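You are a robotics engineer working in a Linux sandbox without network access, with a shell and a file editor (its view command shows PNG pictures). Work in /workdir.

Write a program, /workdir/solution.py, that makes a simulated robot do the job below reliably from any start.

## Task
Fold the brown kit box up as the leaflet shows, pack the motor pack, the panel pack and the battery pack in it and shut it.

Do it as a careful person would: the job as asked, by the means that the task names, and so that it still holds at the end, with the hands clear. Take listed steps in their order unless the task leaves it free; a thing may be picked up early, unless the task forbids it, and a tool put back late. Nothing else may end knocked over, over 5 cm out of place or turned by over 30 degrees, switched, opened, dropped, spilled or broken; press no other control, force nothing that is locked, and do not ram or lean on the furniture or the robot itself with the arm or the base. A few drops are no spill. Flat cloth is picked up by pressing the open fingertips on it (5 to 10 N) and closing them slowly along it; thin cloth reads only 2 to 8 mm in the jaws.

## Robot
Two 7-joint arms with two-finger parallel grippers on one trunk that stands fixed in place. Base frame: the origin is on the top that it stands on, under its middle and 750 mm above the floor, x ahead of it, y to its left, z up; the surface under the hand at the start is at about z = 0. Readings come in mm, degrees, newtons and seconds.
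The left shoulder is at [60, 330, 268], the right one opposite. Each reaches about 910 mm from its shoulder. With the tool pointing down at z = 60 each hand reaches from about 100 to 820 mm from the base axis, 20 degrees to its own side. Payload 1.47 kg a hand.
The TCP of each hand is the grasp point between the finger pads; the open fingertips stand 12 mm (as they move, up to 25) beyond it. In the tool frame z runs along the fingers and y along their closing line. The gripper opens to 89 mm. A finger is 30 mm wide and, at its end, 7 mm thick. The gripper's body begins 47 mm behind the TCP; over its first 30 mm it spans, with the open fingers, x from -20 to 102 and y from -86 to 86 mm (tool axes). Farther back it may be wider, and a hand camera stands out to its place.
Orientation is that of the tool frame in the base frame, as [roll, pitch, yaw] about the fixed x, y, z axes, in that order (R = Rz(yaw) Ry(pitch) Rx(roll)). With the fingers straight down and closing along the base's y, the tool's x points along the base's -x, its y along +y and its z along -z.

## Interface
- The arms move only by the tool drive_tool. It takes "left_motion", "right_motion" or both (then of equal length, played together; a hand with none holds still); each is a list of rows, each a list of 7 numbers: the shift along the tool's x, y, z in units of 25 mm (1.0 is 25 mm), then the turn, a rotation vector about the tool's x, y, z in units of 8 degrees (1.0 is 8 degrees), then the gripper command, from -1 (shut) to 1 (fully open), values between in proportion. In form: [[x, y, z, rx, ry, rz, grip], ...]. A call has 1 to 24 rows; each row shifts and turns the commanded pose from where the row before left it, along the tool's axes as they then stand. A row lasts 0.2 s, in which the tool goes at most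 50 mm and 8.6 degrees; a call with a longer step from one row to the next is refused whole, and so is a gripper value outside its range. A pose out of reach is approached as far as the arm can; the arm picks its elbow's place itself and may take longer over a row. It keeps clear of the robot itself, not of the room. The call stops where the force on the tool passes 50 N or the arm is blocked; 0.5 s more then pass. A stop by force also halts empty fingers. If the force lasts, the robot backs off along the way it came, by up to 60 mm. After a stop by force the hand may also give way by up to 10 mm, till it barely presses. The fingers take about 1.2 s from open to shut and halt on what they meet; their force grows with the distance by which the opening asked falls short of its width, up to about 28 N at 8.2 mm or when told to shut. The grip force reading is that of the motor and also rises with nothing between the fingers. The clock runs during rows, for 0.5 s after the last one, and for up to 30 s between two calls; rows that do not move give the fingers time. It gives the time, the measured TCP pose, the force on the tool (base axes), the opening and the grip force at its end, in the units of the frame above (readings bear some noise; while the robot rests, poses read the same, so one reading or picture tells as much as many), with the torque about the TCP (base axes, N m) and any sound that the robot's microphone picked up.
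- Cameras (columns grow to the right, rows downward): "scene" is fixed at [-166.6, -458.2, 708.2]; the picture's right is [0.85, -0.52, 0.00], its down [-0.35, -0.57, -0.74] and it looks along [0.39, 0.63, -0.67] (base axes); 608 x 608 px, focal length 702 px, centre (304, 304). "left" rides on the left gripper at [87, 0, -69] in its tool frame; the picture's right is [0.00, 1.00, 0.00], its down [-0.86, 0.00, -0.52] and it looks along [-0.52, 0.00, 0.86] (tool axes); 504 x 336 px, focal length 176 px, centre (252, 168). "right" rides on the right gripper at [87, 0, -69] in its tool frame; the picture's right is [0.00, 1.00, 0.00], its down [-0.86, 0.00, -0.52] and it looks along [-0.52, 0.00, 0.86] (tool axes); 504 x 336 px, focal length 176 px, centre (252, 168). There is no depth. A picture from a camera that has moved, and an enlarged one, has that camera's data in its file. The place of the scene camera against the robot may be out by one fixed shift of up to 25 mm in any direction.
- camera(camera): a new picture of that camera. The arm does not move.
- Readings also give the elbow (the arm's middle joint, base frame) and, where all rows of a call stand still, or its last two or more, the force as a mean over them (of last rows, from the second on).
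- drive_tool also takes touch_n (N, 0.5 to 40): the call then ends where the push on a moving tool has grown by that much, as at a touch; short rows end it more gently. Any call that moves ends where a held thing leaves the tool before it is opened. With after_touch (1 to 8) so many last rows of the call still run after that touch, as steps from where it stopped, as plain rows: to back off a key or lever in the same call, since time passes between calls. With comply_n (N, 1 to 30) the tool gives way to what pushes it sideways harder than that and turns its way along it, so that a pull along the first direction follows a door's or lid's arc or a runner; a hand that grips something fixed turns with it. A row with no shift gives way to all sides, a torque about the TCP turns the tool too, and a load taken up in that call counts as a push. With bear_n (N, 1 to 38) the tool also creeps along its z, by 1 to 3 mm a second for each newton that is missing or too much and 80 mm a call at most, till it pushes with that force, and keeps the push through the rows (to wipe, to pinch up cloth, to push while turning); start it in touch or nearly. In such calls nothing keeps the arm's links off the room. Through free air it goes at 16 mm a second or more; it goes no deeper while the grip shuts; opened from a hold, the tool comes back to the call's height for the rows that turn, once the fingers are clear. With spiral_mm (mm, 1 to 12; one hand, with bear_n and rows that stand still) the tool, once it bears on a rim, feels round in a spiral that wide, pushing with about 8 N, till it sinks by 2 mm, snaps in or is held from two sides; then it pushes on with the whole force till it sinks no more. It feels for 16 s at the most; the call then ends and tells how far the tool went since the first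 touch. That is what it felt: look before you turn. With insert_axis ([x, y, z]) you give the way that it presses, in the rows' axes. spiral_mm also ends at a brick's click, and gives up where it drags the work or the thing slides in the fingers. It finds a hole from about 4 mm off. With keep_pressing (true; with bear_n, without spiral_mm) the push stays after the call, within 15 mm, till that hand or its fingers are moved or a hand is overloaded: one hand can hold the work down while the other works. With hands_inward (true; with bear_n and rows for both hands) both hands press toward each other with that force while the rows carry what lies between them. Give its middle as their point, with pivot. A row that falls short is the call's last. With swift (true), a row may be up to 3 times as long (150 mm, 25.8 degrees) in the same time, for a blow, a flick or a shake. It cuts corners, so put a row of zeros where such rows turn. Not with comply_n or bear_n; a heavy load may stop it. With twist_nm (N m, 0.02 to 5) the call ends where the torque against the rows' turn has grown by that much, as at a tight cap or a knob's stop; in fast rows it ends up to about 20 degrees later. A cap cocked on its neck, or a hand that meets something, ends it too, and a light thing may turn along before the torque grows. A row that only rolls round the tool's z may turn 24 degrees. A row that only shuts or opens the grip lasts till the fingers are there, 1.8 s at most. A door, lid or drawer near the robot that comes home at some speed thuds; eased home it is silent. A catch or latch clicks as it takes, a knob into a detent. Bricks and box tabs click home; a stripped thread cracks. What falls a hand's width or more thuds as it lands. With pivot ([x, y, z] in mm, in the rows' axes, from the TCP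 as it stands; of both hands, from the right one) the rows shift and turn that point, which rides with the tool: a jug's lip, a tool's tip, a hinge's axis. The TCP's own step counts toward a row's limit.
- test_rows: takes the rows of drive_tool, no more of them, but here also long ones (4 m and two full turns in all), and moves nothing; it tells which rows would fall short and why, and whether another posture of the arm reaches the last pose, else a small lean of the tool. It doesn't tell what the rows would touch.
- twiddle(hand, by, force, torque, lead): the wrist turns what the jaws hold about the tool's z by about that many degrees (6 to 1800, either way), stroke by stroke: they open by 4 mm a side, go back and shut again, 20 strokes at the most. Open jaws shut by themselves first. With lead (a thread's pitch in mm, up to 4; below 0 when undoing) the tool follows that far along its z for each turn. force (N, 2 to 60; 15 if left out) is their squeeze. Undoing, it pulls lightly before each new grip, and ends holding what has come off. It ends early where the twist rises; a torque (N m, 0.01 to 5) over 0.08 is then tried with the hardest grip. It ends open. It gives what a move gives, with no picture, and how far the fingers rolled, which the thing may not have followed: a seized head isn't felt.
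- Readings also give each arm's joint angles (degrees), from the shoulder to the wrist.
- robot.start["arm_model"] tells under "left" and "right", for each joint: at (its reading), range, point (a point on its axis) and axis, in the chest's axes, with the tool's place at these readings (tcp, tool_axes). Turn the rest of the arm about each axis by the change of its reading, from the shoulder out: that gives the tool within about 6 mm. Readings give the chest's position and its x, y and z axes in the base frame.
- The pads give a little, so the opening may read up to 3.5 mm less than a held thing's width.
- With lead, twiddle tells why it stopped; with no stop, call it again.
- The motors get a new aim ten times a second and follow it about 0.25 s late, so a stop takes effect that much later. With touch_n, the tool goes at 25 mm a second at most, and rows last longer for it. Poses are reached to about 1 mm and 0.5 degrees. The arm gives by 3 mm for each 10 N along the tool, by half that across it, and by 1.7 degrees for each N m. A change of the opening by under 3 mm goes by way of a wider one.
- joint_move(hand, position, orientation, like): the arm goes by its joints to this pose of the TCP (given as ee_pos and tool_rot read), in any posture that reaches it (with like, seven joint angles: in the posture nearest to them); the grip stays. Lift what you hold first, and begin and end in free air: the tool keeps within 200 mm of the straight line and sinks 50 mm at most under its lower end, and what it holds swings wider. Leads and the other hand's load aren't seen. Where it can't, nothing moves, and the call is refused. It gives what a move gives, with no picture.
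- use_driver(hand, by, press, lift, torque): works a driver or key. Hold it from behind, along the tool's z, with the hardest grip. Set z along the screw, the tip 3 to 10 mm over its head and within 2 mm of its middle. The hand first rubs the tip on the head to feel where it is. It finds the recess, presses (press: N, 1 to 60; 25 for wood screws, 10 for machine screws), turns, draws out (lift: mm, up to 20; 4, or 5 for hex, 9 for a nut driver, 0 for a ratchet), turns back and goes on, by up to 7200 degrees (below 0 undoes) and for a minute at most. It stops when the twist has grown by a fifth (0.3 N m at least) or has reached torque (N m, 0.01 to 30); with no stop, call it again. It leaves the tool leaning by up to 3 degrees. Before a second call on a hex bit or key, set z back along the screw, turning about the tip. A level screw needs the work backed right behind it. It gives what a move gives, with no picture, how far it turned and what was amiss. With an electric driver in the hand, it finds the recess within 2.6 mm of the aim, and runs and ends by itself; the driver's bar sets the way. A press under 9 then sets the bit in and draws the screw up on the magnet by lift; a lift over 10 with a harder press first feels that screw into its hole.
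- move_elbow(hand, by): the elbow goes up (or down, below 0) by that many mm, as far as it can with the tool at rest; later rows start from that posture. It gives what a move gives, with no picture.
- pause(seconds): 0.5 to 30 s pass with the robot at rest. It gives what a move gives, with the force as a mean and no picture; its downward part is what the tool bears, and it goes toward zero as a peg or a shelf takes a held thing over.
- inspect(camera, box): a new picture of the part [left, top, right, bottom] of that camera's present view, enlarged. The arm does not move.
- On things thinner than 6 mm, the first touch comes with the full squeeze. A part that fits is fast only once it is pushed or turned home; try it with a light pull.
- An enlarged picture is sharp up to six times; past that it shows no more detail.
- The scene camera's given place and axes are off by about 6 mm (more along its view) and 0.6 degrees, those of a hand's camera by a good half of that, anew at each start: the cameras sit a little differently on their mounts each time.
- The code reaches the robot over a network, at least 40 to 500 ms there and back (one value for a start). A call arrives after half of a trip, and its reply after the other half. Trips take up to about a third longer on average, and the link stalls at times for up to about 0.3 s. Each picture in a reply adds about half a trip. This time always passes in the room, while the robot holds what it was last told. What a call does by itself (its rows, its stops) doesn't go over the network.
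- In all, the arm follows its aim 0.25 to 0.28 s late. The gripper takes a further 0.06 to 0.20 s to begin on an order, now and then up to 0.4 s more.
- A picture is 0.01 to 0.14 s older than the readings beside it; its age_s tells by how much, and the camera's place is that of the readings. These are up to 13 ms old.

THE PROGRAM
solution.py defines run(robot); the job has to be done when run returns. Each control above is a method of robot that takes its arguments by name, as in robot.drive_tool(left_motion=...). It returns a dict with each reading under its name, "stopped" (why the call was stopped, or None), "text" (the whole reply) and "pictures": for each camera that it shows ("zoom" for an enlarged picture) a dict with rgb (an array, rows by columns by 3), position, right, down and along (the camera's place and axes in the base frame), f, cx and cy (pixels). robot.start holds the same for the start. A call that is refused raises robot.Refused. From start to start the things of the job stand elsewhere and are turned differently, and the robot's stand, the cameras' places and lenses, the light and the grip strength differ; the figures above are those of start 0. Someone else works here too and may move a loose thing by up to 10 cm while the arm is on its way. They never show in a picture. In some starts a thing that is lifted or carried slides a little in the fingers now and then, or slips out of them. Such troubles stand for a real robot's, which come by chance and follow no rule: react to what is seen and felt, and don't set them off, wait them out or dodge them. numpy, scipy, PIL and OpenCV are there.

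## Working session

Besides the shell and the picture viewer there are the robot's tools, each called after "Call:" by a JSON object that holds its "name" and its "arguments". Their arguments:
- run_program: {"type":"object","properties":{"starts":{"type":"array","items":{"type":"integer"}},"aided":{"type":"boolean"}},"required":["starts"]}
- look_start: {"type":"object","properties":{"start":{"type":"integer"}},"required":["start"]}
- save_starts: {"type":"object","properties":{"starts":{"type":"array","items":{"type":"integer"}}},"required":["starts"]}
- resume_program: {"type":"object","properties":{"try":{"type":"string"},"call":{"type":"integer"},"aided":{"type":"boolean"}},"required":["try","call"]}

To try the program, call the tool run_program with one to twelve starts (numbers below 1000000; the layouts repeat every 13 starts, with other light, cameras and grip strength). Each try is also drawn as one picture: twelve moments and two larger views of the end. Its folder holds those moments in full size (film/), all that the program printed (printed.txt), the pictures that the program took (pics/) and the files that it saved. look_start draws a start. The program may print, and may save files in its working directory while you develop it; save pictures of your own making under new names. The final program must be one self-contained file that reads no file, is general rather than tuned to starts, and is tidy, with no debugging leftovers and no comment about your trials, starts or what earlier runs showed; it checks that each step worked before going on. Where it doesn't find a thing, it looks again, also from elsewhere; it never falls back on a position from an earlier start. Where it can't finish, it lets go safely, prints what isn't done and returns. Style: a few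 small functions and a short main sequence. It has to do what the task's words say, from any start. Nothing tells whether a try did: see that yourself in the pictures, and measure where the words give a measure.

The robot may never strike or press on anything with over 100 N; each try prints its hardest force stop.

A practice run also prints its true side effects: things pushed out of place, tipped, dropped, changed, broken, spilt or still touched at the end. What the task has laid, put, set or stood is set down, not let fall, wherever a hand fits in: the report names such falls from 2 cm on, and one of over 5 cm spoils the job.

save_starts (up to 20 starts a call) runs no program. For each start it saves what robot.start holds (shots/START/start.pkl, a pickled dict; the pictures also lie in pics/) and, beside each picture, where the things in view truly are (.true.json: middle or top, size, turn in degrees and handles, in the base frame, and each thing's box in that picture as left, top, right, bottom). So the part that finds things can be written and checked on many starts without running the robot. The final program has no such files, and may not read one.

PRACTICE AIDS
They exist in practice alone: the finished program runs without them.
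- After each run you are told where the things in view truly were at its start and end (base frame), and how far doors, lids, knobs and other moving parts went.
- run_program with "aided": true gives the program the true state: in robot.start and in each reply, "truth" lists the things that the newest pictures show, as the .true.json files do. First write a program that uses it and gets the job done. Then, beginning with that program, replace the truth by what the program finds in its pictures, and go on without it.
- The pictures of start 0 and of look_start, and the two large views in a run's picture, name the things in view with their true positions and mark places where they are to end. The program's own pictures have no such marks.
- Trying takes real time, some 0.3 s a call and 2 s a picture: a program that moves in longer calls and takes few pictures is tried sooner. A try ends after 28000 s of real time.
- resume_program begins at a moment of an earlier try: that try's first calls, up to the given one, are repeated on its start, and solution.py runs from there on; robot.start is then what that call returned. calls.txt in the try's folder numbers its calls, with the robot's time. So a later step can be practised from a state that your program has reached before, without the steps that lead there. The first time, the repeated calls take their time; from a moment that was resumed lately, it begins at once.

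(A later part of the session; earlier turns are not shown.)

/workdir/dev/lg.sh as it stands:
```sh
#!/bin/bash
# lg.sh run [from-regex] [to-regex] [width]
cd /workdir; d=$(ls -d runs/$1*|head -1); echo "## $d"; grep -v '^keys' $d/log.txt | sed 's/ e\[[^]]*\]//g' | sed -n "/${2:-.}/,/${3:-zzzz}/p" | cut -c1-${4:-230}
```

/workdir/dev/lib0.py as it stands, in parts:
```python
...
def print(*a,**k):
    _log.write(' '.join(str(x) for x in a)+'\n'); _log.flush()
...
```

Call:
{"name": "run_program", "arguments": {"starts": [3,0,11,8], "aided": true}}

```text
start 3: the program ran to its end; ended at 333 s after 176 calls; force stops 0; side effects: none; picture: runs/054_start3/film.png
truly, at the start (base frame, mm): brown kit box middle [174.0, 145.0, 2.0], turned -12.0 degrees; motor pack middle [197.0, -169.0, 22.0], turned -63.0 degrees; brown kit box inside top [174.0, 147.0, 3.0], turned -12.0 degrees; panel pack middle [270.0, -140.0, 17.0], turned -72.0 degrees; battery pack middle [342.0, -111.0, 18.0], turned -60.0 degrees; box leaflet middle [473.0, 211.0, 133.0], turned -81.0 degrees; brown kit box right back ear middle [312.0, 213.0, 2.0], turned to 0.0 degrees (shut 90.0, open 0.0); brown kit box right side middle [292.0, 120.0, 2.0], turned to 0.0 degrees (shut 90.0, open 0.0); brown kit box right lid wing middle [321.0, 307.0, 2.0], turned to 0.0 degrees (shut 90.0, open 0.0); pack board middle [270.0, -140.0, 4.0], turned -68.0 degrees; brown kit box right front ear middle [272.0, 25.0, 2.0], turned to -0.0 degrees (shut 90.0, open 0.0); brown kit box back wall middle [194.0, 239.0, 2.0], turned to -0.0 degrees (shut 90.0, open 0.0); brown kit box lid middle [213.0, 327.0, 2.0], turned to 0.0 degrees (shut 90.0, open 0.0); brown kit box lid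 flap middle [231.0, 411.0, 2.0], turned to 0.0 degrees (shut 90.0, open 0.0); brown kit box front wall middle [154.0, 52.0, 2.0], turned to -0.0 degrees (shut 90.0, open 0.0); brown kit box wall top middle [148.0, 25.0, 2.0], turned to -0.0 degrees (shut 90.0, open 0.0)
truly, at the end (base frame, mm): brown kit box middle [173.0, -32.0, 7.0], turned 5.0 degrees; motor pack middle [197.0, -168.0, 22.0], turned -63.0 degrees; brown kit box inside top [173.0, -30.0, 8.0], turned 5.0 degrees; panel pack middle [270.0, -140.0, 17.0], turned -73.0 degrees; battery pack middle [342.0, -111.0, 18.0], turned -60.0 degrees; brown kit box wall top middle [178.0, -98.0, 58.0], turned to 87.7 degrees (shut 90.0, open 0.0); brown kit box left back ear middle [97.0, 31.0, 27.0], turned to 91.3 degrees (shut 90.0, open 0.0); brown kit box inner wall middle [178.0, -95.0, 34.0], turned to 91.4 degrees (shut 90.0, open 0.0); brown kit box left side middle [76.0, -39.0, 30.0], turned to 89.4 degrees (shut 90.0, open 0.0); brown kit box right back ear middle [238.0, 37.0, 28.0], turned to 103.3 degrees (shut 90.0, open 0.0); brown kit box front wall middle [178.0, -102.0, 34.0], turned to 89.4 degrees (shut 90.0, open 0.0); brown kit box back wall middle [165.0, 63.0, 3.0], turned to 1.4 degrees (shut 90.0, open 0.0); brown kit box lid flap middle [152.0, 226.0, 21.0], turned to 72.2 degrees (shut 90.0, open 0.0); brown kit box right side middle [269.0, -23.0, 32.0], turned to 89.5 degrees (shut 90.0, open 0.0); brown kit box right lid wing middle [248.0, 164.0, 21.0], turned to 91.8 degrees (shut 90.0, open 0.0); brown kit box right front ear middle [245.0, -93.0, 35.0], turned to 89.6 degrees (shut 90.0, open 0.0)
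truly, parts that move: brown kit box right back ear turns from 90 (shut) to 0 (open) degrees: 0 at the start, -26.6 to 172 on the way, 103.3 at the end; brown kit box right side turns from 90 (shut) to 0 (open) degrees: 0 at the start, 0 to 147 on the way, 89.5 at the end; brown kit box right lid wing turns from 90 (shut) to 0 (open) degrees: 0 at the start, 0 to 172 on the way, 91.8 at the end; brown kit box right front ear turns from 90 (shut) to 0 (open) degrees: -0 at the start, -26.7 to 152.8 on the way, 89.6 at the end; brown kit box back wall turns from 90 (shut) to 0 (open) degrees: -0 at the start, -0.3 to 3.7 on the way, 1.4 at the end; brown kit box lid turns from 90 (shut) to 0 (open) degrees: 0 at the start, -0.2 to 1.9 on the way, 1.3 at the end; brown kit box lid flap turns from 90 (shut) to 0 (open) degrees: 0 at the start, -0.1 to 141.1 on the way, 72.2 at the end; brown kit box front wall turns from 90 (shut) to 0 (open) degrees: -0 at the start, -0.2 to 90.6 on the way, 89.4 at the end

start 0: the program ran to its end; ended at 11 s after 10 calls; force stops 0; side effects: kit box leaflet is still touched; picture: runs/054_start0/film.png
truly, at the start (base frame, mm): brown kit box middle [163.0, 152.0, 2.0], turned 0.0 degrees; motor pack middle [318.0, -121.0, 22.0], turned 127.0 degrees; brown kit box inside top [163.0, 154.0, 3.0], turned 0.0 degrees; panel pack middle [252.0, -162.0, 17.0], turned 118.0 degrees; box leaflet middle [420.0, 187.0, 133.0], turned -88.0 degrees; pack board middle [252.0, -162.0, 4.0], turned 122.0 degrees; brown kit box right front ear middle [284.0, 56.0, 2.0], turned to -0.0 degrees (shut 90.0, open 0.0); brown kit box right side middle [284.0, 153.0, 2.0], turned to 0.0 degrees (shut 90.0, open 0.0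); brown kit box right back ear middle [283.0, 248.0, 2.0], turned to 0.0 degrees (shut 90.0, open 0.0); brown kit box inner wall middle [164.0, 2.0, 2.0], turned to 0.0 degrees (shut 90.0, open 0.0); brown kit box wall top middle [164.0, 29.0, 2.0], turned to -0.0 degrees (shut 90.0, open 0.0); brown kit box right lid wing middle [272.0, 342.0, 2.0], turned to 0.0 degrees (shut 90.0, open 0.0); brown kit box front wall middle [164.0, 57.0, 2.0], turned to -0.0 degrees (shut 90.0, open 0.0)
truly, at the end (base frame, mm): brown kit box middle [139.0, 141.0, 2.0], turned 8.0 degrees; motor pack middle [318.0, -121.0, 22.0], turned 127.0 degrees; brown kit box inside top [138.0, 143.0, 3.0], turned 8.0 degrees; panel pack middle [252.0, -162.0, 17.0], turned 118.0 degrees; box leaflet middle [332.0, 197.0, 155.0], turned -77.0 degrees; brown kit box front wall middle [153.0, 46.0, 2.0], turned to 0.0 degrees (shut 90.0, open 0.0); brown kit box right side middle [258.0, 159.0, 2.0], turned to 0.0 degrees (shut 90.0, open 0.0); brown kit box wall top middle [157.0, 19.0, 2.0], turned to -0.0 degrees (shut 90.0, open 0.0); brown kit box back wall middle [125.0, 236.0, 2.0], turned to 0.0 degrees (shut 90.0, open 0.0); brown kit box right front ear middle [272.0, 62.0, 2.0], turned to 0.0 degrees (shut 90.0, open 0.0); brown kit box inner wall middle [161.0, -8.0, 2.0], turned to -0.0 degrees (shut 90.0, open 0.0); brown kit box left side middle [19.0, 123.0, 2.0], turned to 0.0 degrees (shut 90.0, open 0.0); brown kit box right back ear middle [244.0, 253.0, 2.0], turned to -0.0 degrees (shut 90.0, open 0.0); brown kit box left front ear middle [34.0, 27.0, 2.0], turned to 0.0 degrees (shut 90.0, open 0.0); brown kit box left back ear middle [6.0, 217.0, 2.0], turned to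 0.0 degrees (shut 90.0, open 0.0); brown kit box right lid wing middle [220.0, 344.0, 2.0], turned to -0.0 degrees (shut 90.0, open 0.0)
truly, parts that move: brown kit box right front ear turns from 90 (shut) to 0 (open) degrees: -0 at the start, -0 to -0 on the way, 0 at the end; brown kit box right side turns from 90 (shut) to 0 (open) degrees: 0 at the start, 0 to 0 on the way, 0 at the end; brown kit box right back ear turns from 90 (shut) to 0 (open) degrees: 0 at the start, 0 to 0 on the way, -0 at the end; brown kit box inner wall turns from 90 (shut) to 0 (open) degrees: 0 at the start, 0 to 0 on the way, -0 at the end; brown kit box wall top turns from 90 (shut) to 0 (open) degrees: -0 at the start, -0 to -0 on the way, -0 at the end; brown kit box right lid wing turns from 90 (shut) to 0 (open) degrees: 0 at the start, 0 to 0 on the way, -0 at the end; brown kit box front wall turns from 90 (shut) to 0 (open) degrees: -0 at the start, -0 to -0 on the way, 0 at the end; brown kit box lid turns from 90 (shut) to 0 (open) degrees: -0 at the start, -0 to -0 on the way, 0 at the end

start 11: the program ran to its end; ended at 371 s after 179 calls; force stops 0; side effects: none; picture: runs/054_start11/film.png
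truly, at the start (base frame, mm): brown kit box middle [158.0, 107.0, 2.0], turned 7.0 degrees; motor pack middle [90.0, -182.0, 22.0], turned -78.0 degrees; brown kit box inside top [157.0, 109.0, 3.0], turned 7.0 degrees; panel pack middle [167.0, -173.0, 17.0], turned -87.0 degrees; battery pack middle [245.0, -163.0, 18.0], turned -75.0 degrees; box leaflet middle [440.0, 1.0, 133.0], turned -84.0 degrees; brown kit box right side middle [277.0, 123.0, 2.0], turned to 0.0 degrees (shut 90.0, open 0.0); brown kit box right front ear middle [290.0, 26.0, 2.0], turned to -0.0 degrees (shut 90.0, open 0.0); brown kit box right back ear middle [265.0, 217.0, 2.0], turned to 0.0 degrees (shut 90.0, open 0.0); pack board middle [167.0, -173.0, 4.0], turned -83.0 degrees; brown kit box front wall middle [170.0, 12.0, 2.0], turned to -0.0 degrees (shut 90.0, open 0.0); brown kit box inner wall middle [177.0, -41.0, 2.0], turned to 0.0 degrees (shut 90.0, open 0.0); brown kit box wall top middle [173.0, -15.0, 2.0], turned to -0.0 degrees (shut 90.0, open 0.0); brown kit box right lid wing middle [242.0, 309.0, 2.0], turned to 0.0 degrees (shut 90.0, open 0.0); brown kit box back wall middle [145.0, 202.0, 2.0], turned to -0.0 degrees (shut 90.0, open 0.0)
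truly, at the end (base frame, mm): brown kit box middle [183.0, 39.0, 2.0], turned 0.0 degrees; motor pack middle [90.0, -183.0, 22.0], turned -79.0 degrees; panel pack middle [141.0, 38.0, 12.0], turned -90.0 degrees; battery pack middle [245.0, -167.0, 18.0], turned -76.0 degrees; pack board middle [168.0, -175.0, 4.0], turned -84.0 degrees; brown kit box lid flap middle [182.0, 258.0, 134.0], turned to 29.1 degrees (shut 90.0, open 0.0); brown kit box wall top middle [184.0, -29.0, 50.0], turned to 87.7 degrees (shut 90.0, open 0.0); brown kit box front wall middle [184.0, -33.0, 26.0], turned to 89.4 degrees (shut 90.0, open 0.0); brown kit box inner wall middle [184.0, -25.0, 26.0], turned to 91.4 degrees (shut 90.0, open 0.0); brown kit box right lid wing middle [273.0, 191.0, 90.0], turned to 92.5 degrees (shut 90.0, open 0.0); brown kit box left side middle [86.0, 39.0, 26.0], turned to 89.1 degrees (shut 90.0, open 0.0); brown kit box right front ear middle [251.0, -29.0, 26.0], turned to 89.6 degrees (shut 90.0, open 0.0); brown kit box lid middle [182.0, 200.0, 74.0], turned to 0.2 degrees (shut 90.0, open 0.0); brown kit box left lid wing middle [91.0, 190.0, 90.0], turned to 93.8 degrees (shut 90.0, open 0.0); brown kit box left back ear middle [113.0, 106.0, 26.0], turned to 91.3 degrees (shut 90.0, open 0.0); brown kit box right side middle [280.0, 40.0, 26.0], turned to 89.8 degrees (shut 90.0, open 0.0)
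truly, parts that move: brown kit box right side turns from 90 (shut) to 0 (open) degrees: 0 at the start, 0 to 145.8 on the way, 89.8 at the end; brown kit box right front ear turns from 90 (shut) to 0 (open) degrees: -0 at the start, -23.5 to 155 on the way, 89.6 at the end; brown kit box right back ear turns from 90 (shut) to 0 (open) degrees: 0 at the start, -23.5 to 172 on the way, 103.3 at the end; brown kit box front wall turns from 90 (shut) to 0 (open) degrees: -0 at the start, -0.2 to 90.6 on the way, 89.4 at the end; brown kit box inner wall turns from 90 (shut) to 0 (open) degrees: 0 at the start, 0 to 109.4 on the way, 91.4 at the end; brown kit box wall top turns from 90 (shut) to 0 (open) degrees: -0 at the start, -0 to 87.9 on the way, 87.7 at the end; brown kit box right lid wing turns from 90 (shut) to 0 (open) degrees: 0 at the start, 0 to 172 on the way, 92.5 at the end; brown kit box back wall turns from 90 (shut) to 0 (open) degrees: -0 at the start, -0.3 to 90.6 on the way, 39.2 at the end

start 8: the program ran to its end; ended at 334 s after 154 calls; force stops 1, the hardest at 54 N; side effects: kit box is still touched; kit box roll is still touched; picture: runs/054_start8/film.png
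truly, at the start (base frame, mm): brown kit box middle [151.0, -144.0, 2.0], turned -176.0 degrees; motor pack middle [200.0, 269.0, 22.0], turned -178.0 degrees; brown kit box inside top [151.0, -146.0, 3.0], turned -176.0 degrees; panel pack middle [195.0, 191.0, 17.0], turned 173.0 degrees; battery pack middle [191.0, 114.0, 18.0], turned -175.0 degrees; brown kit box left side middle [271.0, -137.0, 2.0], turned to 0.0 degrees (shut 90.0, open 0.0); brown kit box left back ear middle [277.0, -232.0, 2.0], turned to 0.0 degrees (shut 90.0, open 0.0); brown kit box left front ear middle [265.0, -40.0, 2.0], turned to -0.0 degrees (shut 90.0, open 0.0); brown kit box left lid wing middle [273.0, -326.0, 2.0], turned to 0.0 degrees (shut 90.0, open 0.0); brown kit box back wall middle [157.0, -240.0, 2.0], turned to -0.0 degrees (shut 90.0, open 0.0); brown kit box front wall middle [145.0, -49.0, 2.0], turned to -0.0 degrees (shut 90.0, open 0.0); brown kit box lid middle [162.0, -330.0, 2.0], turned to 0.0 degrees (shut 90.0, open 0.0); brown kit box wall top middle [143.0, -21.0, 2.0], turned to -0.0 degrees (shut 90.0, open 0.0); brown kit box inner wall middle [142.0, 5.0, 2.0], turned to 0.0 degrees (shut 90.0, open 0.0); pack board middle [195.0, 191.0, 4.0], turned 177.0 degrees; brown kit box lid flap middle [168.0, -416.0, 2.0], turned to 0.0 degrees (shut 90.0, open 0.0)
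truly, at the end (base frame, mm): brown kit box middle [180.0, 30.0, 7.0], turned 176.0 degrees; motor pack middle [200.0, 269.0, 22.0], turned -178.0 degrees; brown kit box inside top [180.0, 28.0, 8.0], turned 176.0 degrees; panel pack middle [195.0, 191.0, 17.0], turned 173.0 degrees; battery pack middle [192.0, 120.0, 18.0], turned 176.0 degrees; brown kit box inner wall middle [185.0, 93.0, 35.0], turned to 90.4 degrees (shut 90.0, open 0.0); brown kit box front wall middle [185.0, 100.0, 35.0], turned to 89.4 degrees (shut 90.0, open 0.0); brown kit box wall top middle [185.0, 95.0, 59.0], turned to 88.7 degrees (shut 90.0, open 0.0); brown kit box right side middle [84.0, 35.0, 31.0], turned to 89.3 degrees (shut 90.0, open 0.0); brown kit box right back ear middle [106.0, -34.0, 27.0], turned to 92.3 degrees (shut 90.0, open 0.0); brown kit box lid flap middle [163.0, -228.0, 20.0], turned to 72.8 degrees (shut 90.0, open 0.0); brown kit box left lid wing middle [258.0, -165.0, 20.0], turned to 95.3 degrees (shut 90.0, open 0.0); brown kit box back wall middle [174.0, -66.0, 2.0], turned to 2.0 degrees (shut 90.0, open 0.0); brown kit box left side middle [277.0, 22.0, 31.0], turned to 89.3 degrees (shut 90.0, open 0.0); pack board middle [195.0, 191.0, 4.0], turned 177.0 degrees; brown kit box left back ear middle [247.0, -38.0, 28.0], turned to 103.3 degrees (shut 90.0, open 0.0)
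truly, parts that move: brown kit box left side turns from 90 (shut) to 0 (open) degrees: 0 at the start, 0 to 146.6 on the way, 89.3 at the end; brown kit box left back ear turns from 90 (shut) to 0 (open) degrees: 0 at the start, -26.1 to 172 on the way, 103.3 at the end; brown kit box left front ear turns from 90 (shut) to 0 (open) degrees: -0 at the start, -26.1 to 150.5 on the way, 89.6 at the end; brown kit box left lid wing turns from 90 (shut) to 0 (open) degrees: 0 at the start, 0 to 172 on the way, 95.3 at the end; brown kit box back wall turns from 90 (shut) to 0 (open) degrees: -0 at the start, -0.2 to 4 on the way, 2 at the end; brown kit box front wall turns from 90 (shut) to 0 (open) degrees: -0 at the start, -0.2 to 90.6 on the way, 89.4 at the end; brown kit box lid turns from 90 (shut) to 0 (open) degrees: 0 at the start, -0.1 to 1.9 on the way, 1.8 at the end; brown kit box wall top turns from 90 (shut) to 0 (open) degrees: -0 at the start, -0 to 88.7 on the way, 88.7 at the end
```

```bash
cd /workdir; for d in $(ls runs | tail -4); do echo "## $d"; grep -A1 -E 'FAILED' runs/$d/log.txt | cut -c1-300; grep '====' runs/$d/log.txt | tail -1; done; dev/lg.sh 054 'fold_flap done'
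```

```text
## 054_start0
FAILED a pose was out of reach
at 11s  N[215.3 160.6 301.7] e[ 0.3 -0.1  0.2] F[0.5 1.  0.4] o0 j[ -42  -49   28  139   21   87 -114] F[ 21.  -22.7 250.1] e[0. 0. 0.] F[ 0.4  0.7 -1.1] o0 j[ 78  -2  -1 116   0  67 -20]  box[0 0 2] 0 t0
## 054_start11
FAILED a pose was out of reach
at 371s  N[111.6 269.7 252.5] e[-0.1  0.4  0. ] F[-0.1  0.5 -0.1] o89 j[ 66 -70 -38 149 -36  95  48] F[ -93.9 -219.6   82.7] e[0. 0. 0.] F[0.2 0.3 0.4] o66 j[ 126 -115  -69  181  -68  115   26] fw=89 iw=91 nfe=90 nlw=94 ns=89 lf=29 ffe=90 flw=92 wt=88 box[0 1 2] 0 t0
==== back_wall done, calls 171
## 054_start3
FAILED a pose was out of reach
at 332s  N[ 53.9 249.6 127. ] e[-0.1 -0.1 -0.1] F[ 0.1 -0.6 -0.9] o40 j[ 60 -84 -55 176 -39  78  58] F[-10.3  24.   95.9] e[0. 0. 0.] F[-1.1 -0.1  0. ] o0 j[ 152  -97  -76  155  -87   94 -175] fw=89 iw=91 nbe=91 nfe=90 ns=89 lf=72 fbe=103 flw=92 fs=90 wt=88 box[0 0 7] 0 t3
==== fold_flap done, calls 172
## 054_start8
FAILED stopped in row 3 (left hand): the force on the tool passed its limit at 54 N (the readings are from after the stop); the commanded pose is now the measured one
at 333s  N[ 55.7 250.  125.7] e[0. 0. 0.] F[ 0.5 -0.7  0.3] o40 j[ 62 -81 -57 174 -40  77  56] F[-38.8 -30.5  34.7] e[0. 0. 0.] F[-0.2 -2.4  5.1] o0 j[ 65 -14  13 174  28  11  47] bw=2 fw=89 iw=90 ffe=90 flw=95 fs=89 lf=73 nbe=92 nfe=90 ns=89 wt=89 box[ 1 -1  7] -0 t3
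==== fold_flap done, calls 149
## runs/054_start0
```

```bash
cd /workdir; for s in 3 11 8; do echo "#### $s"; grep -v '^keys' runs/054_start$s/log.txt | python3 -c "
import sys,re
for l in sys.stdin:
    if l.startswith(('====','   !','FAILED')): print(l.strip()[:150])
    elif ' j[' in l: print(l.split()[0], re.findall(r'([NF])\[[^]]*\] e\[[^]]*\] F\[[^]]*\] o\d+ j(\[[^]]*\])',l), re.findall(r'box.*',l))
" | sed -n '/lock_tabs/,$p'; done; dev/lg.sh 054_start11 'fold_flap done'; for s in 3 11 8; do dev/lg.sh 054_start$s 'roll_wall done' 'lock_tabs done' 200; done
```

```text
#### 3
==== lock_tabs done, calls 102
behind [('N', '[ 74 -68 -80 170 -76  70 -20]')] ['box[0 0 2] 0 t0']
squeezed [('N', '[ 95 -62 -83 164 -75  66  -8]')] ['box[0 0 2] 0 t0']
carried [('N', '[127 -58 -89 153 -73  63   7]')] ['box[ 1 -6  2] 1 t0']
beside [('F', '[ 82  16   5 137  -3  16   0]')] ['box[ 1 -6  2] 1 t0']
ear [('F', '[ 80  14   3 135  -2  31  -6]')] ['box[ 1 -8  2] 2 t0']
behind [('F', '[ 80  19   5 131  -3  23  -2]')] ['box[ 1 -8  2] 2 t0']
squeezed [('F', '[ 78  10   8 144  -1  17  -5]')] ['box[  7 -15   2] 6 t0']
carried [('N', '[146 -57 -93 144 -72  61  15]')] ['box[  4 -14   7] 6 t4']
==== back_ears done, calls 121
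table [('F', '[ 87  16   3 141 -27   8  19]')] ['box[0 0 7] 0 t3']
folded [('F', '[ 87  17  -6 138 -49  12  30]')] ['box[ 3 -1  7] -1 t3']
==== near_wing done, calls 141
table [('N', '[111 -66 -90 158 -75  68   1]')] ['box[0 1 7] 0 t3']
folded [('N', '[110 -69 -88 163 -66  69   1]')] ['box[-7  3  7] 0 t3']
==== far_wing done, calls 158
N [('N', '[ 65 -74 -47 167 -36  88  60]')] ['box[0 0 7] 0 t3']
table [('N', '[ 63 -59 -76 180 -63  60  60]')] ['box[1 0 7] 0 t3']
folded [('N', '[ 69 -63 -78 179 -60  54  63]')] ['box[1 0 7] 0 t3']
==== fold_flap done, calls 172
! 175 right hand out of reach, approached as far as the arm can: row 16 (row 16: joint 7 at its end (1 is at the shoulder); short by 7.0 mm and 7.0 de
FAILED a pose was out of reach
at [('N', '[ 60 -84 -55 176 -39  78  58]'), ('F', '[ 152  -97  -76  155  -87   94 -175]')] ['box[0 0 7] 0 t3']
#### 11
==== lock_tabs done, calls 87
behind [('N', '[ 76 -67 -80 170 -76  69 -19]')] ['box[-1  0  2] 0 t0']
squeezed [('N', '[ 97 -62 -83 164 -75  66  -7]')] ['box[ 0 -1  2] 0 t0']
! 91 stopped in row 1 (right hand): the held thing left the tool; the commanded pose is now the measured one
carried [('N', '[126 -58 -88 154 -73  63   6]')] ['box[ 2 -3  2] 0 t0']
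beside [('F', '[ 83  16   5 137  -1  15  -2]')] ['box[ 2 -3  2] 0 t0']
ear [('F', '[ 81  14   2 135  -1  31  -6]')] ['box[  5 -13   2] 6 t0']
behind [('F', '[ 84  19   2 131   1  22  -5]')] ['box[  5 -13   2] 6 t0']
squeezed [('F', '[ 83  10   3 144   1  17  -5]')] ['box[  9 -17   2] 8 t0']
carried [('N', '[147 -58 -93 144 -72  62  14]')] ['box[  6 -14   5] 6 t2']
==== back_ears done, calls 107
table [('F', '[ 89  16   1 141 -25   8  18]')] ['box[ 0 -1  2] 0 t0']
folded [('F', '[ 90  16  -7 138 -47  12  30]')] ['box[ 6 -3  2] 0 t0']
==== near_wing done, calls 124
table [('N', '[110 -66 -90 158 -75  68   1]')] ['box[-2  0  2] 0 t0']
folded [('N', '[109 -69 -88 163 -66  70   2]')] ['box[-9  3  2] -1 t0']
==== far_wing done, calls 141
N [('N', '[ 65 -74 -48 167 -37  88  60]')] ['box[0 0 2] 0 t0']
table [('N', '[ 64 -59 -76 179 -63  60  61]')] ['box[2 0 2] 0 t0']
folded [('N', '[ 70 -63 -78 178 -60  53  62]')] ['box[2 0 2] 0 t0']
==== fold_flap done, calls 155
pinched [('N', '[ 77 -51 -69 175 -53  56  69]')] ['box[0 0 2] 0 t0']
raised [('N', '[114 -29 -51 136 -14  67  78]'), ('F', '[ 68 -12  13 174  37   8  39]')] ['box[1 1 2] 0 t0']
pinched [('N', '[ 157  -40 -102  140  -58   48   14]')] ['box[ 0 -1  2] 0 t0']
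carried [('N', '[139 -39 -94 149 -60  46   4]')] ['box[0 0 2] 0 t0']
N [('N', '[ 66 -70 -38 149 -36  95  48]')] ['box[0 0 2] 0 t0']
==== back_wall done, calls 171
pinched [('F', '[100 -69 -74 179 -73  70   7]')] ['box[0 0 2] 0 t0']
over [('F', '[173 -36 -99 144 -56  45  28]')] ['box[0 0 2] 0 t0']
! 178 right hand out of reach, approached as far as the arm can: row 5 (row 5: joint 2, 4 at its end (1 is at the shoulder); short by 36.0 mm and 0.0 
FAILED a pose was out of reach
at [('N', '[ 66 -70 -38 149 -36  95  48]'), ('F', '[ 126 -115  -69  181  -68  115   26]')] ['box[0 1 2] 0 t0']
#### 8
==== lock_tabs done, calls 85
behind [('N', '[ 74 -68 -80 171 -77  70 -19]')] ['box[0 0 2] -0 t0']
squeezed [('N', '[ 94 -63 -83 164 -75  67  -7]')] ['box[0 1 2] -0 t0']
! 89 stopped in row 1 (left hand): the held thing left the tool; the commanded pose is now the measured one
carried [('N', '[126 -59 -88 154 -73  64   6]')] ['box[ 0 -1  2] 1 t0']
beside [('F', '[ 90  16  -2 137   3  15  -5]')] ['box[ 1 -1  2] 1 t0']
ear [('F', '[ 86  14  -2 135   1  31  -8]')] ['box[ 1 -3  2] 2 t0']
behind [('F', '[ 87  19  -2 131   3  22  -7]')] ['box[ 1 -3  2] 2 t0']
squeezed [('F', '[ 86  10   0 144   3  17  -8]')] ['box[  5 -10   2] 5 t0']
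carried [('N', '[146 -58 -93 144 -72  63  14]')] ['box[  4 -11   8] 5 t3']
==== back_ears done, calls 105
table [('F', '[ 90  16   0 140 -25   8  19]')] ['box[0 0 7] -0 t4']
folded [('F', '[ 94  17 -10 138 -44  12  28]')] ['box[ 5 -1  7] -1 t3']
==== near_wing done, calls 120
table [('N', '[110 -68 -90 158 -76  69  -1]')] ['box[-1  0  7] -0 t3']
folded [('N', '[109 -69 -88 162 -66  71  -1]')] ['box[-2  2  7] -0 t3']
==== far_wing done, calls 138
N [('N', '[ 66 -73 -49 166 -38  88  58]')] ['box[0 0 7] -0 t3']
table [('N', '[ 66 -59 -78 177 -63  60  60]')] ['box[0 0 7] -0 t3']
folded [('N', '[ 70 -64 -80 177 -61  54  61]')] ['box[0 0 7] -0 t3']
==== fold_flap done, calls 149
! 153 stopped in row 3 (left hand): the force on the tool passed its limit at 54 N (the readings are from after the stop); the commanded pose is now t
FAILED stopped in row 3 (left hand): the force on the tool passed its limit at 54 N (the readings are from after the stop); the commanded pose is now 
at [('N', '[ 62 -81 -57 174 -40  77  56]'), ('F', '[ 65 -14  13 174  28  11  47]')] ['box[ 1 -1  7] -0 t3']
## runs/054_start11
==== fold_flap done, calls 155
lean 320s  F[-40.3 -33.3  26.8] F[-2.2 -3.3 13.8] o0 fw=89 iw=91 nbe=91 nfe=90 ns=89 lf=73 ffe=90 flw=93 wt=88 box[0 0 2] 0 t0
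pinched 324s  N[ 55.1 252.7  38.2] F[-0.   0.8 -0.3] o3 j[ 77 -51 -69 175 -53  56  69] fw=89 iw=91 nbe=91 nfe=90 ns=89 lf=90 ffe=90 flw=92 wt=88 box[0 0 2] 0 t0
raised 328s  N[ 54.5 102.3 216.5] F[ 1.5  0.7 -0.3] o3 fw=89 iw=91 nbe=91 nfe=90 ns=89 lid=10 lf=7 ffe=90 flw=92 wt=88 box[0 1 2] 0 t0
raised 331s  N[ 55.6  44.  216.7] F[-1.7  0.3 -0.1] o3 j[114 -29 -51 136 -14  67  78] F[-39.6 -32.4  26.9] F[-1.3 -1.8 11.8] o0 j[ 68 -12  13 174  37   8  39] bw=91 fw=89 iw=91 nbe=91 nfe=90 ns=89 lf=-12 ffe=90 flw=92 wt=88 box[1 
lowered 334s  N[ 55.1 200.  166.9] F[-0.3  2.5  2.1] o3 fw=89 iw=91 nbe=91 nfe=90 ns=89 lid=2 lf=44 ffe=90 flw=92 wt=88 box[1 1 2] 0 t0
let go 336s  N[ 55.4 200.3 226.4] F[0.5 0.4 0.9] o70 bw=40 fw=89 iw=91 nbe=91 nfe=90 ns=89 lf=29 ffe=90 fs=90 wt=88 box[1 1 2] 0 t0
pinched 345s  N[96.4 19.4 37.8] F[0.5 0.3 0.8] o3 j[ 157  -40 -102  140  -58   48   14] bw=40 fw=89 iw=91 nbe=91 nfe=90 fbe=103 ffe=90 flw=92 fs=90 wt=88 box[ 0 -1  2] 0 t0
carried 347s  N[96.3 20.1 38.3] F[-0.2  1.   0.8] o3 j[139 -39 -94 149 -60  46   4] bw=39 fw=89 iw=91 nbe=91 fbe=103 ffe=90 flw=92 fs=90 wt=88 box[0 0 2] 0 t0
N parked 353s  N[111.6 269.7 252.4] F[-0.7  0.2 -0.1] o89 j[ 66 -70 -38 149 -36  95  48] fw=89 iw=91 nfe=90 ns=89 lf=29 ffe=90 flw=92 fs=90 wt=88 box[0 0 2] 0 t0
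==== back_wall done, calls 171
pinched 360s  F[ -15.4 -212.7   40. ] F[-0.4 -0.5  0.7] o51 j[100 -69 -74 179 -73  70   7] fw=89 iw=91 nfe=90 ns=89 lf=29 ffe=90 flw=92 fs=90 wt=88 box[0 0 2] 0 t0
over 363s  F[-43.7  -1.5  40. ] F[ 0.4  0.1 -0.1] o51 j[173 -36 -99 144 -56  45  28] bw=39 fw=89 iw=91 nbe=91 nfe=90 nlw=94 ns=89 fbe=103 ffe=90 fs=90 wt=88 box[0 0 2] 0 t0
down 364s  F[-41.9  -1.   34.9] F[ 0.1 -0.4  1.3] o51 bw=39 fw=89 iw=91 nbe=91 nfe=90 nlw=94 ns=89 fbe=103 ffe=90 fs=90 wt=88 box[0 1 2] 0 t0
panel pack [-42.   0.  12.] -90.0 0
   ! 178 right hand out of reach, approached as far as the arm can: row 5 (row 5: joint 2, 4 at its end (1 is at the shoulder); short by 36.0 mm and 0.0 degrees)
FAILED a pose was out of reach
at 371s  N[111.6 269.7 252.5] F[-0.1  0.5 -0.1] o89 j[ 66 -70 -38 149 -36  95  48] F[ -93.9 -219.6   82.7] F[0.2 0.3 0.4] o66 j[ 126 -115  -69  181  -68  115   26] fw=89 iw=91 nfe=90 nlw=94 ns=89 lf=29 ffe=90 flw=92 wt=88 box[0 1 
## runs/054_start3
==== roll_wall done, calls 81
roll 170s  N[ 54.2 -54.3  45. ] F[0.2 0.3 2.6] o38 F[-69.3 -72.2  64.8] F[-1.4  1.4  5.8] o64 fw=90 iw=52 nbe=-14 nfe=90 ns=90 fbe=77 ffe=90 fs=89 wt=84 box[0 0 2] 0 t0
   ! 84 stopped in row 1 (right hand): the held thing left the tool; the commanded pose is now the measured one
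deep 176s  N[ 55.7 -66.9  33.3] F[-0.6  0.5  2.8] o21 F[-69.4 -71.4  68.2] F[ 0.1 -0.3 -0.5] o63 fw=89 iw=81 nbe=-12 nfe=90 ns=89 fbe=77 ffe=90 fs=89 wt=84 box[ 6 -4  2] 0 t1
squeezed 178s  N[ 55.8 -67.3  34.4] F[-1.5  0.2  0.1] o17 F[-69.3 -71.3  68.3] F[-0.3  0.3 -0.3] o63 fw=89 iw=94 nbe=-12 nfe=90 ns=88 fbe=77 ffe=90 fs=88 wt=76 box[ 6 -2  3] 0 t1
loose 179s  N[ 55. -68.  33.] F[-0.9 -1.1  1.3] o16 F[-69.3 -71.6  68. ] F[-0.6  0.2 -0.2] o63 fw=89 iw=97 nbe=-12 nfe=90 ns=88 fbe=77 ffe=90 fs=88 wt=74 box[ 6 -3  2] 0 t0
lean 183s  F[-64.5 -68.   60.9] F[ 6.6 -8.5 26.6] o69 fw=90 iw=101 nbe=-12 nfe=90 ns=90 fbe=77 ffe=91 fs=88 wt=71 box[ 5 -1  2] 0 t0
   ! 94 stopped in row 1 (right hand): the held thing left the tool; the commanded pose is now the measured one
squeezed 187s  N[ 55.9 -68.3  34.4] F[-0.7 -0.5 -1.6] o10 F[-68.9 -71.4  67.9] F[-0.  -0.1  1.2] o63 fw=90 iw=110 nbe=-15 nfe=90 ns=88 fbe=76 ffe=90 fs=88 wt=71 box[6 0 3] 0 t1
loose 189s  N[ 54.5 -67.3  33.6] F[ 0.7 -0.5  0.2] o11 F[-69.1 -71.6  67.4] F[0.  0.1 0.4] o63 fw=90 iw=106 nbe=-12 nfe=90 ns=88 fbe=76 ffe=90 fs=88 wt=72 box[6 1 2] 1 t0
   ! 98 heard: click, click
lean 193s  F[-64.  -68.6  59.5] F[ 4.6 -9.8 27.4] o68 fw=91 iw=92 nbe=-15 nfe=90 ns=89 fbe=76 ffe=90 fs=89 wt=87 box[6 1 2] 1 t0
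free 195s  N[ 52.3 -65.9 114.3] F[-1.1 -0.  -0.6] o30 F[-65.4 -66.   59.1] F[ 2.7 -4.7 24.6] o69 fw=90 iw=91 nbe=-21 nfe=90 ns=90 fbe=76 ffe=90 fs=89 wt=88 box[2 4 2] 1 t0
==== lock_tabs done, calls 102
## runs/054_start11
==== roll_wall done, calls 74
   ! 76 stopped in row 5 (right hand): the held thing left the tool; the commanded pose is now the measured one
roll 164s  N[ 54.8 -55.5  43.5] F[0.7 1.7 3. ] o39 F[-70.1 -69.1  67.7] F[-0.2  0.7  0.1] o63 fw=89 iw=58 nbe=-13 nfe=90 ns=90 fbe=76 ffe=91 fs=88 wt=80 box[0 0 2] 0 t0
deep 168s  N[ 54.5 -67.2  32.2] F[ 0.6 -0.6 -0.8] o18 F[-70.4 -69.   70.1] F[-0.7 -0.4  1.9] o63 bw=2 fw=89 iw=93 nbe=-13 nfe=90 ns=88 fbe=76 ffe=90 fs=88 wt=76 box[ 2 -3  4] 0 t2
squeezed 170s  N[ 55.1 -67.   33.4] F[-0.1 -0.7 -2. ] o9 F[-70.5 -69.   70.2] F[-0.8  0.5  2.4] o63 fw=90 iw=109 nbe=-13 nfe=90 ns=88 fbe=76 ffe=90 fs=88 wt=71 box[2 1 6] 0 t1
loose 171s  N[ 54.7 -66.9  32.4] F[-0.6 -0.3  0.4] o11 F[-70.4 -69.1  69.7] F[-0.6 -0.1 -0.6] o62 fw=90 iw=107 nbe=-13 nfe=90 ns=88 fbe=76 ffe=90 fs=88 wt=71 box[2 1 2] 0 t0
   ! 82 heard: click, click
lean 176s  F[-66.7 -66.4  60.1] F[ 1.6 -9.5 28.5] o69 fw=91 iw=92 nbe=-13 nfe=90 ns=90 fbe=76 ffe=90 fs=89 wt=87 box[2 1 2] 0 t0
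free 178s  N[ 55.1 -65.7 112. ] F[-1.1 -0.6  0.1] o30 F[-66.3 -65.8  59.3] F[ 2.8 -7.5 27.4] o70 fw=90 iw=91 nbe=-13 nfe=90 ns=90 fbe=76 ffe=90 fs=89 wt=88 box[2 2 2] 0 t0
==== lock_tabs done, calls 87
## runs/054_start8
==== roll_wall done, calls 73
   ! 75 stopped in row 9 (left hand): the held thing left the tool; the commanded pose is now the measured one
roll 177s  N[ 55.8 -56.1  43. ] F[-0.8  1.6  3.4] o38 F[-71.2 -69.8  65.5] F[-2.2 -0.4 -0.1] o63 fw=88 iw=50 fbe=81 ffe=89 fs=89 nbe=-11 nfe=90 ns=90 wt=88 box[0 0 2] -0 t0
deep 181s  N[ 55.4 -67.1  31.9] F[ 1.9  0.6 -0.1] o16 F[-70.8 -70.5  69.3] F[-2.  -1.6  2.1] o63 fw=89 iw=100 fbe=81 ffe=90 fs=89 nbe=-11 nfe=90 ns=90 wt=72 box[ 1 -2  3] -0 t1
squeezed 183s  N[ 55.8 -67.8  33.8] F[ 0.6 -0.2 -2. ] o9 F[-70.6 -69.3  70.2] F[-1.9 -0.1  2.2] o64 fw=90 iw=109 fbe=81 ffe=90 fs=88 nbe=-12 nfe=90 ns=90 wt=71 box[1 0 6] -0 t1
loose 185s  N[ 55.8 -67.5  32.3] F[-0.1  1.1  0.4] o11 F[-70.4 -69.8  68.7] F[ 0.3 -0.4  1. ] o63 fw=90 iw=105 fbe=81 ffe=90 fs=88 nbe=-12 nfe=90 ns=89 wt=74 box[1 1 2] -0 t0
   ! 81 heard: click, click
lean 189s  F[-68.4 -68.   62.1] F[-3.1 -9.7 27. ] o66 fw=90 iw=92 fbe=81 ffe=90 fs=89 nbe=-12 nfe=90 ns=90 wt=87 box[1 1 2] -0 t0
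free 191s  N[ 54.8 -66.8 113.3] F[-1.   0.3 -0.1] o30 F[-68.4 -67.9  62. ] F[-1.4 -9.2 27.1] o66 fw=90 iw=92 fbe=81 ffe=90 fs=89 nbe=-14 nfe=90 ns=90 wt=87 box[1 1 2] -0 t0
==== lock_tabs done, calls 85
```

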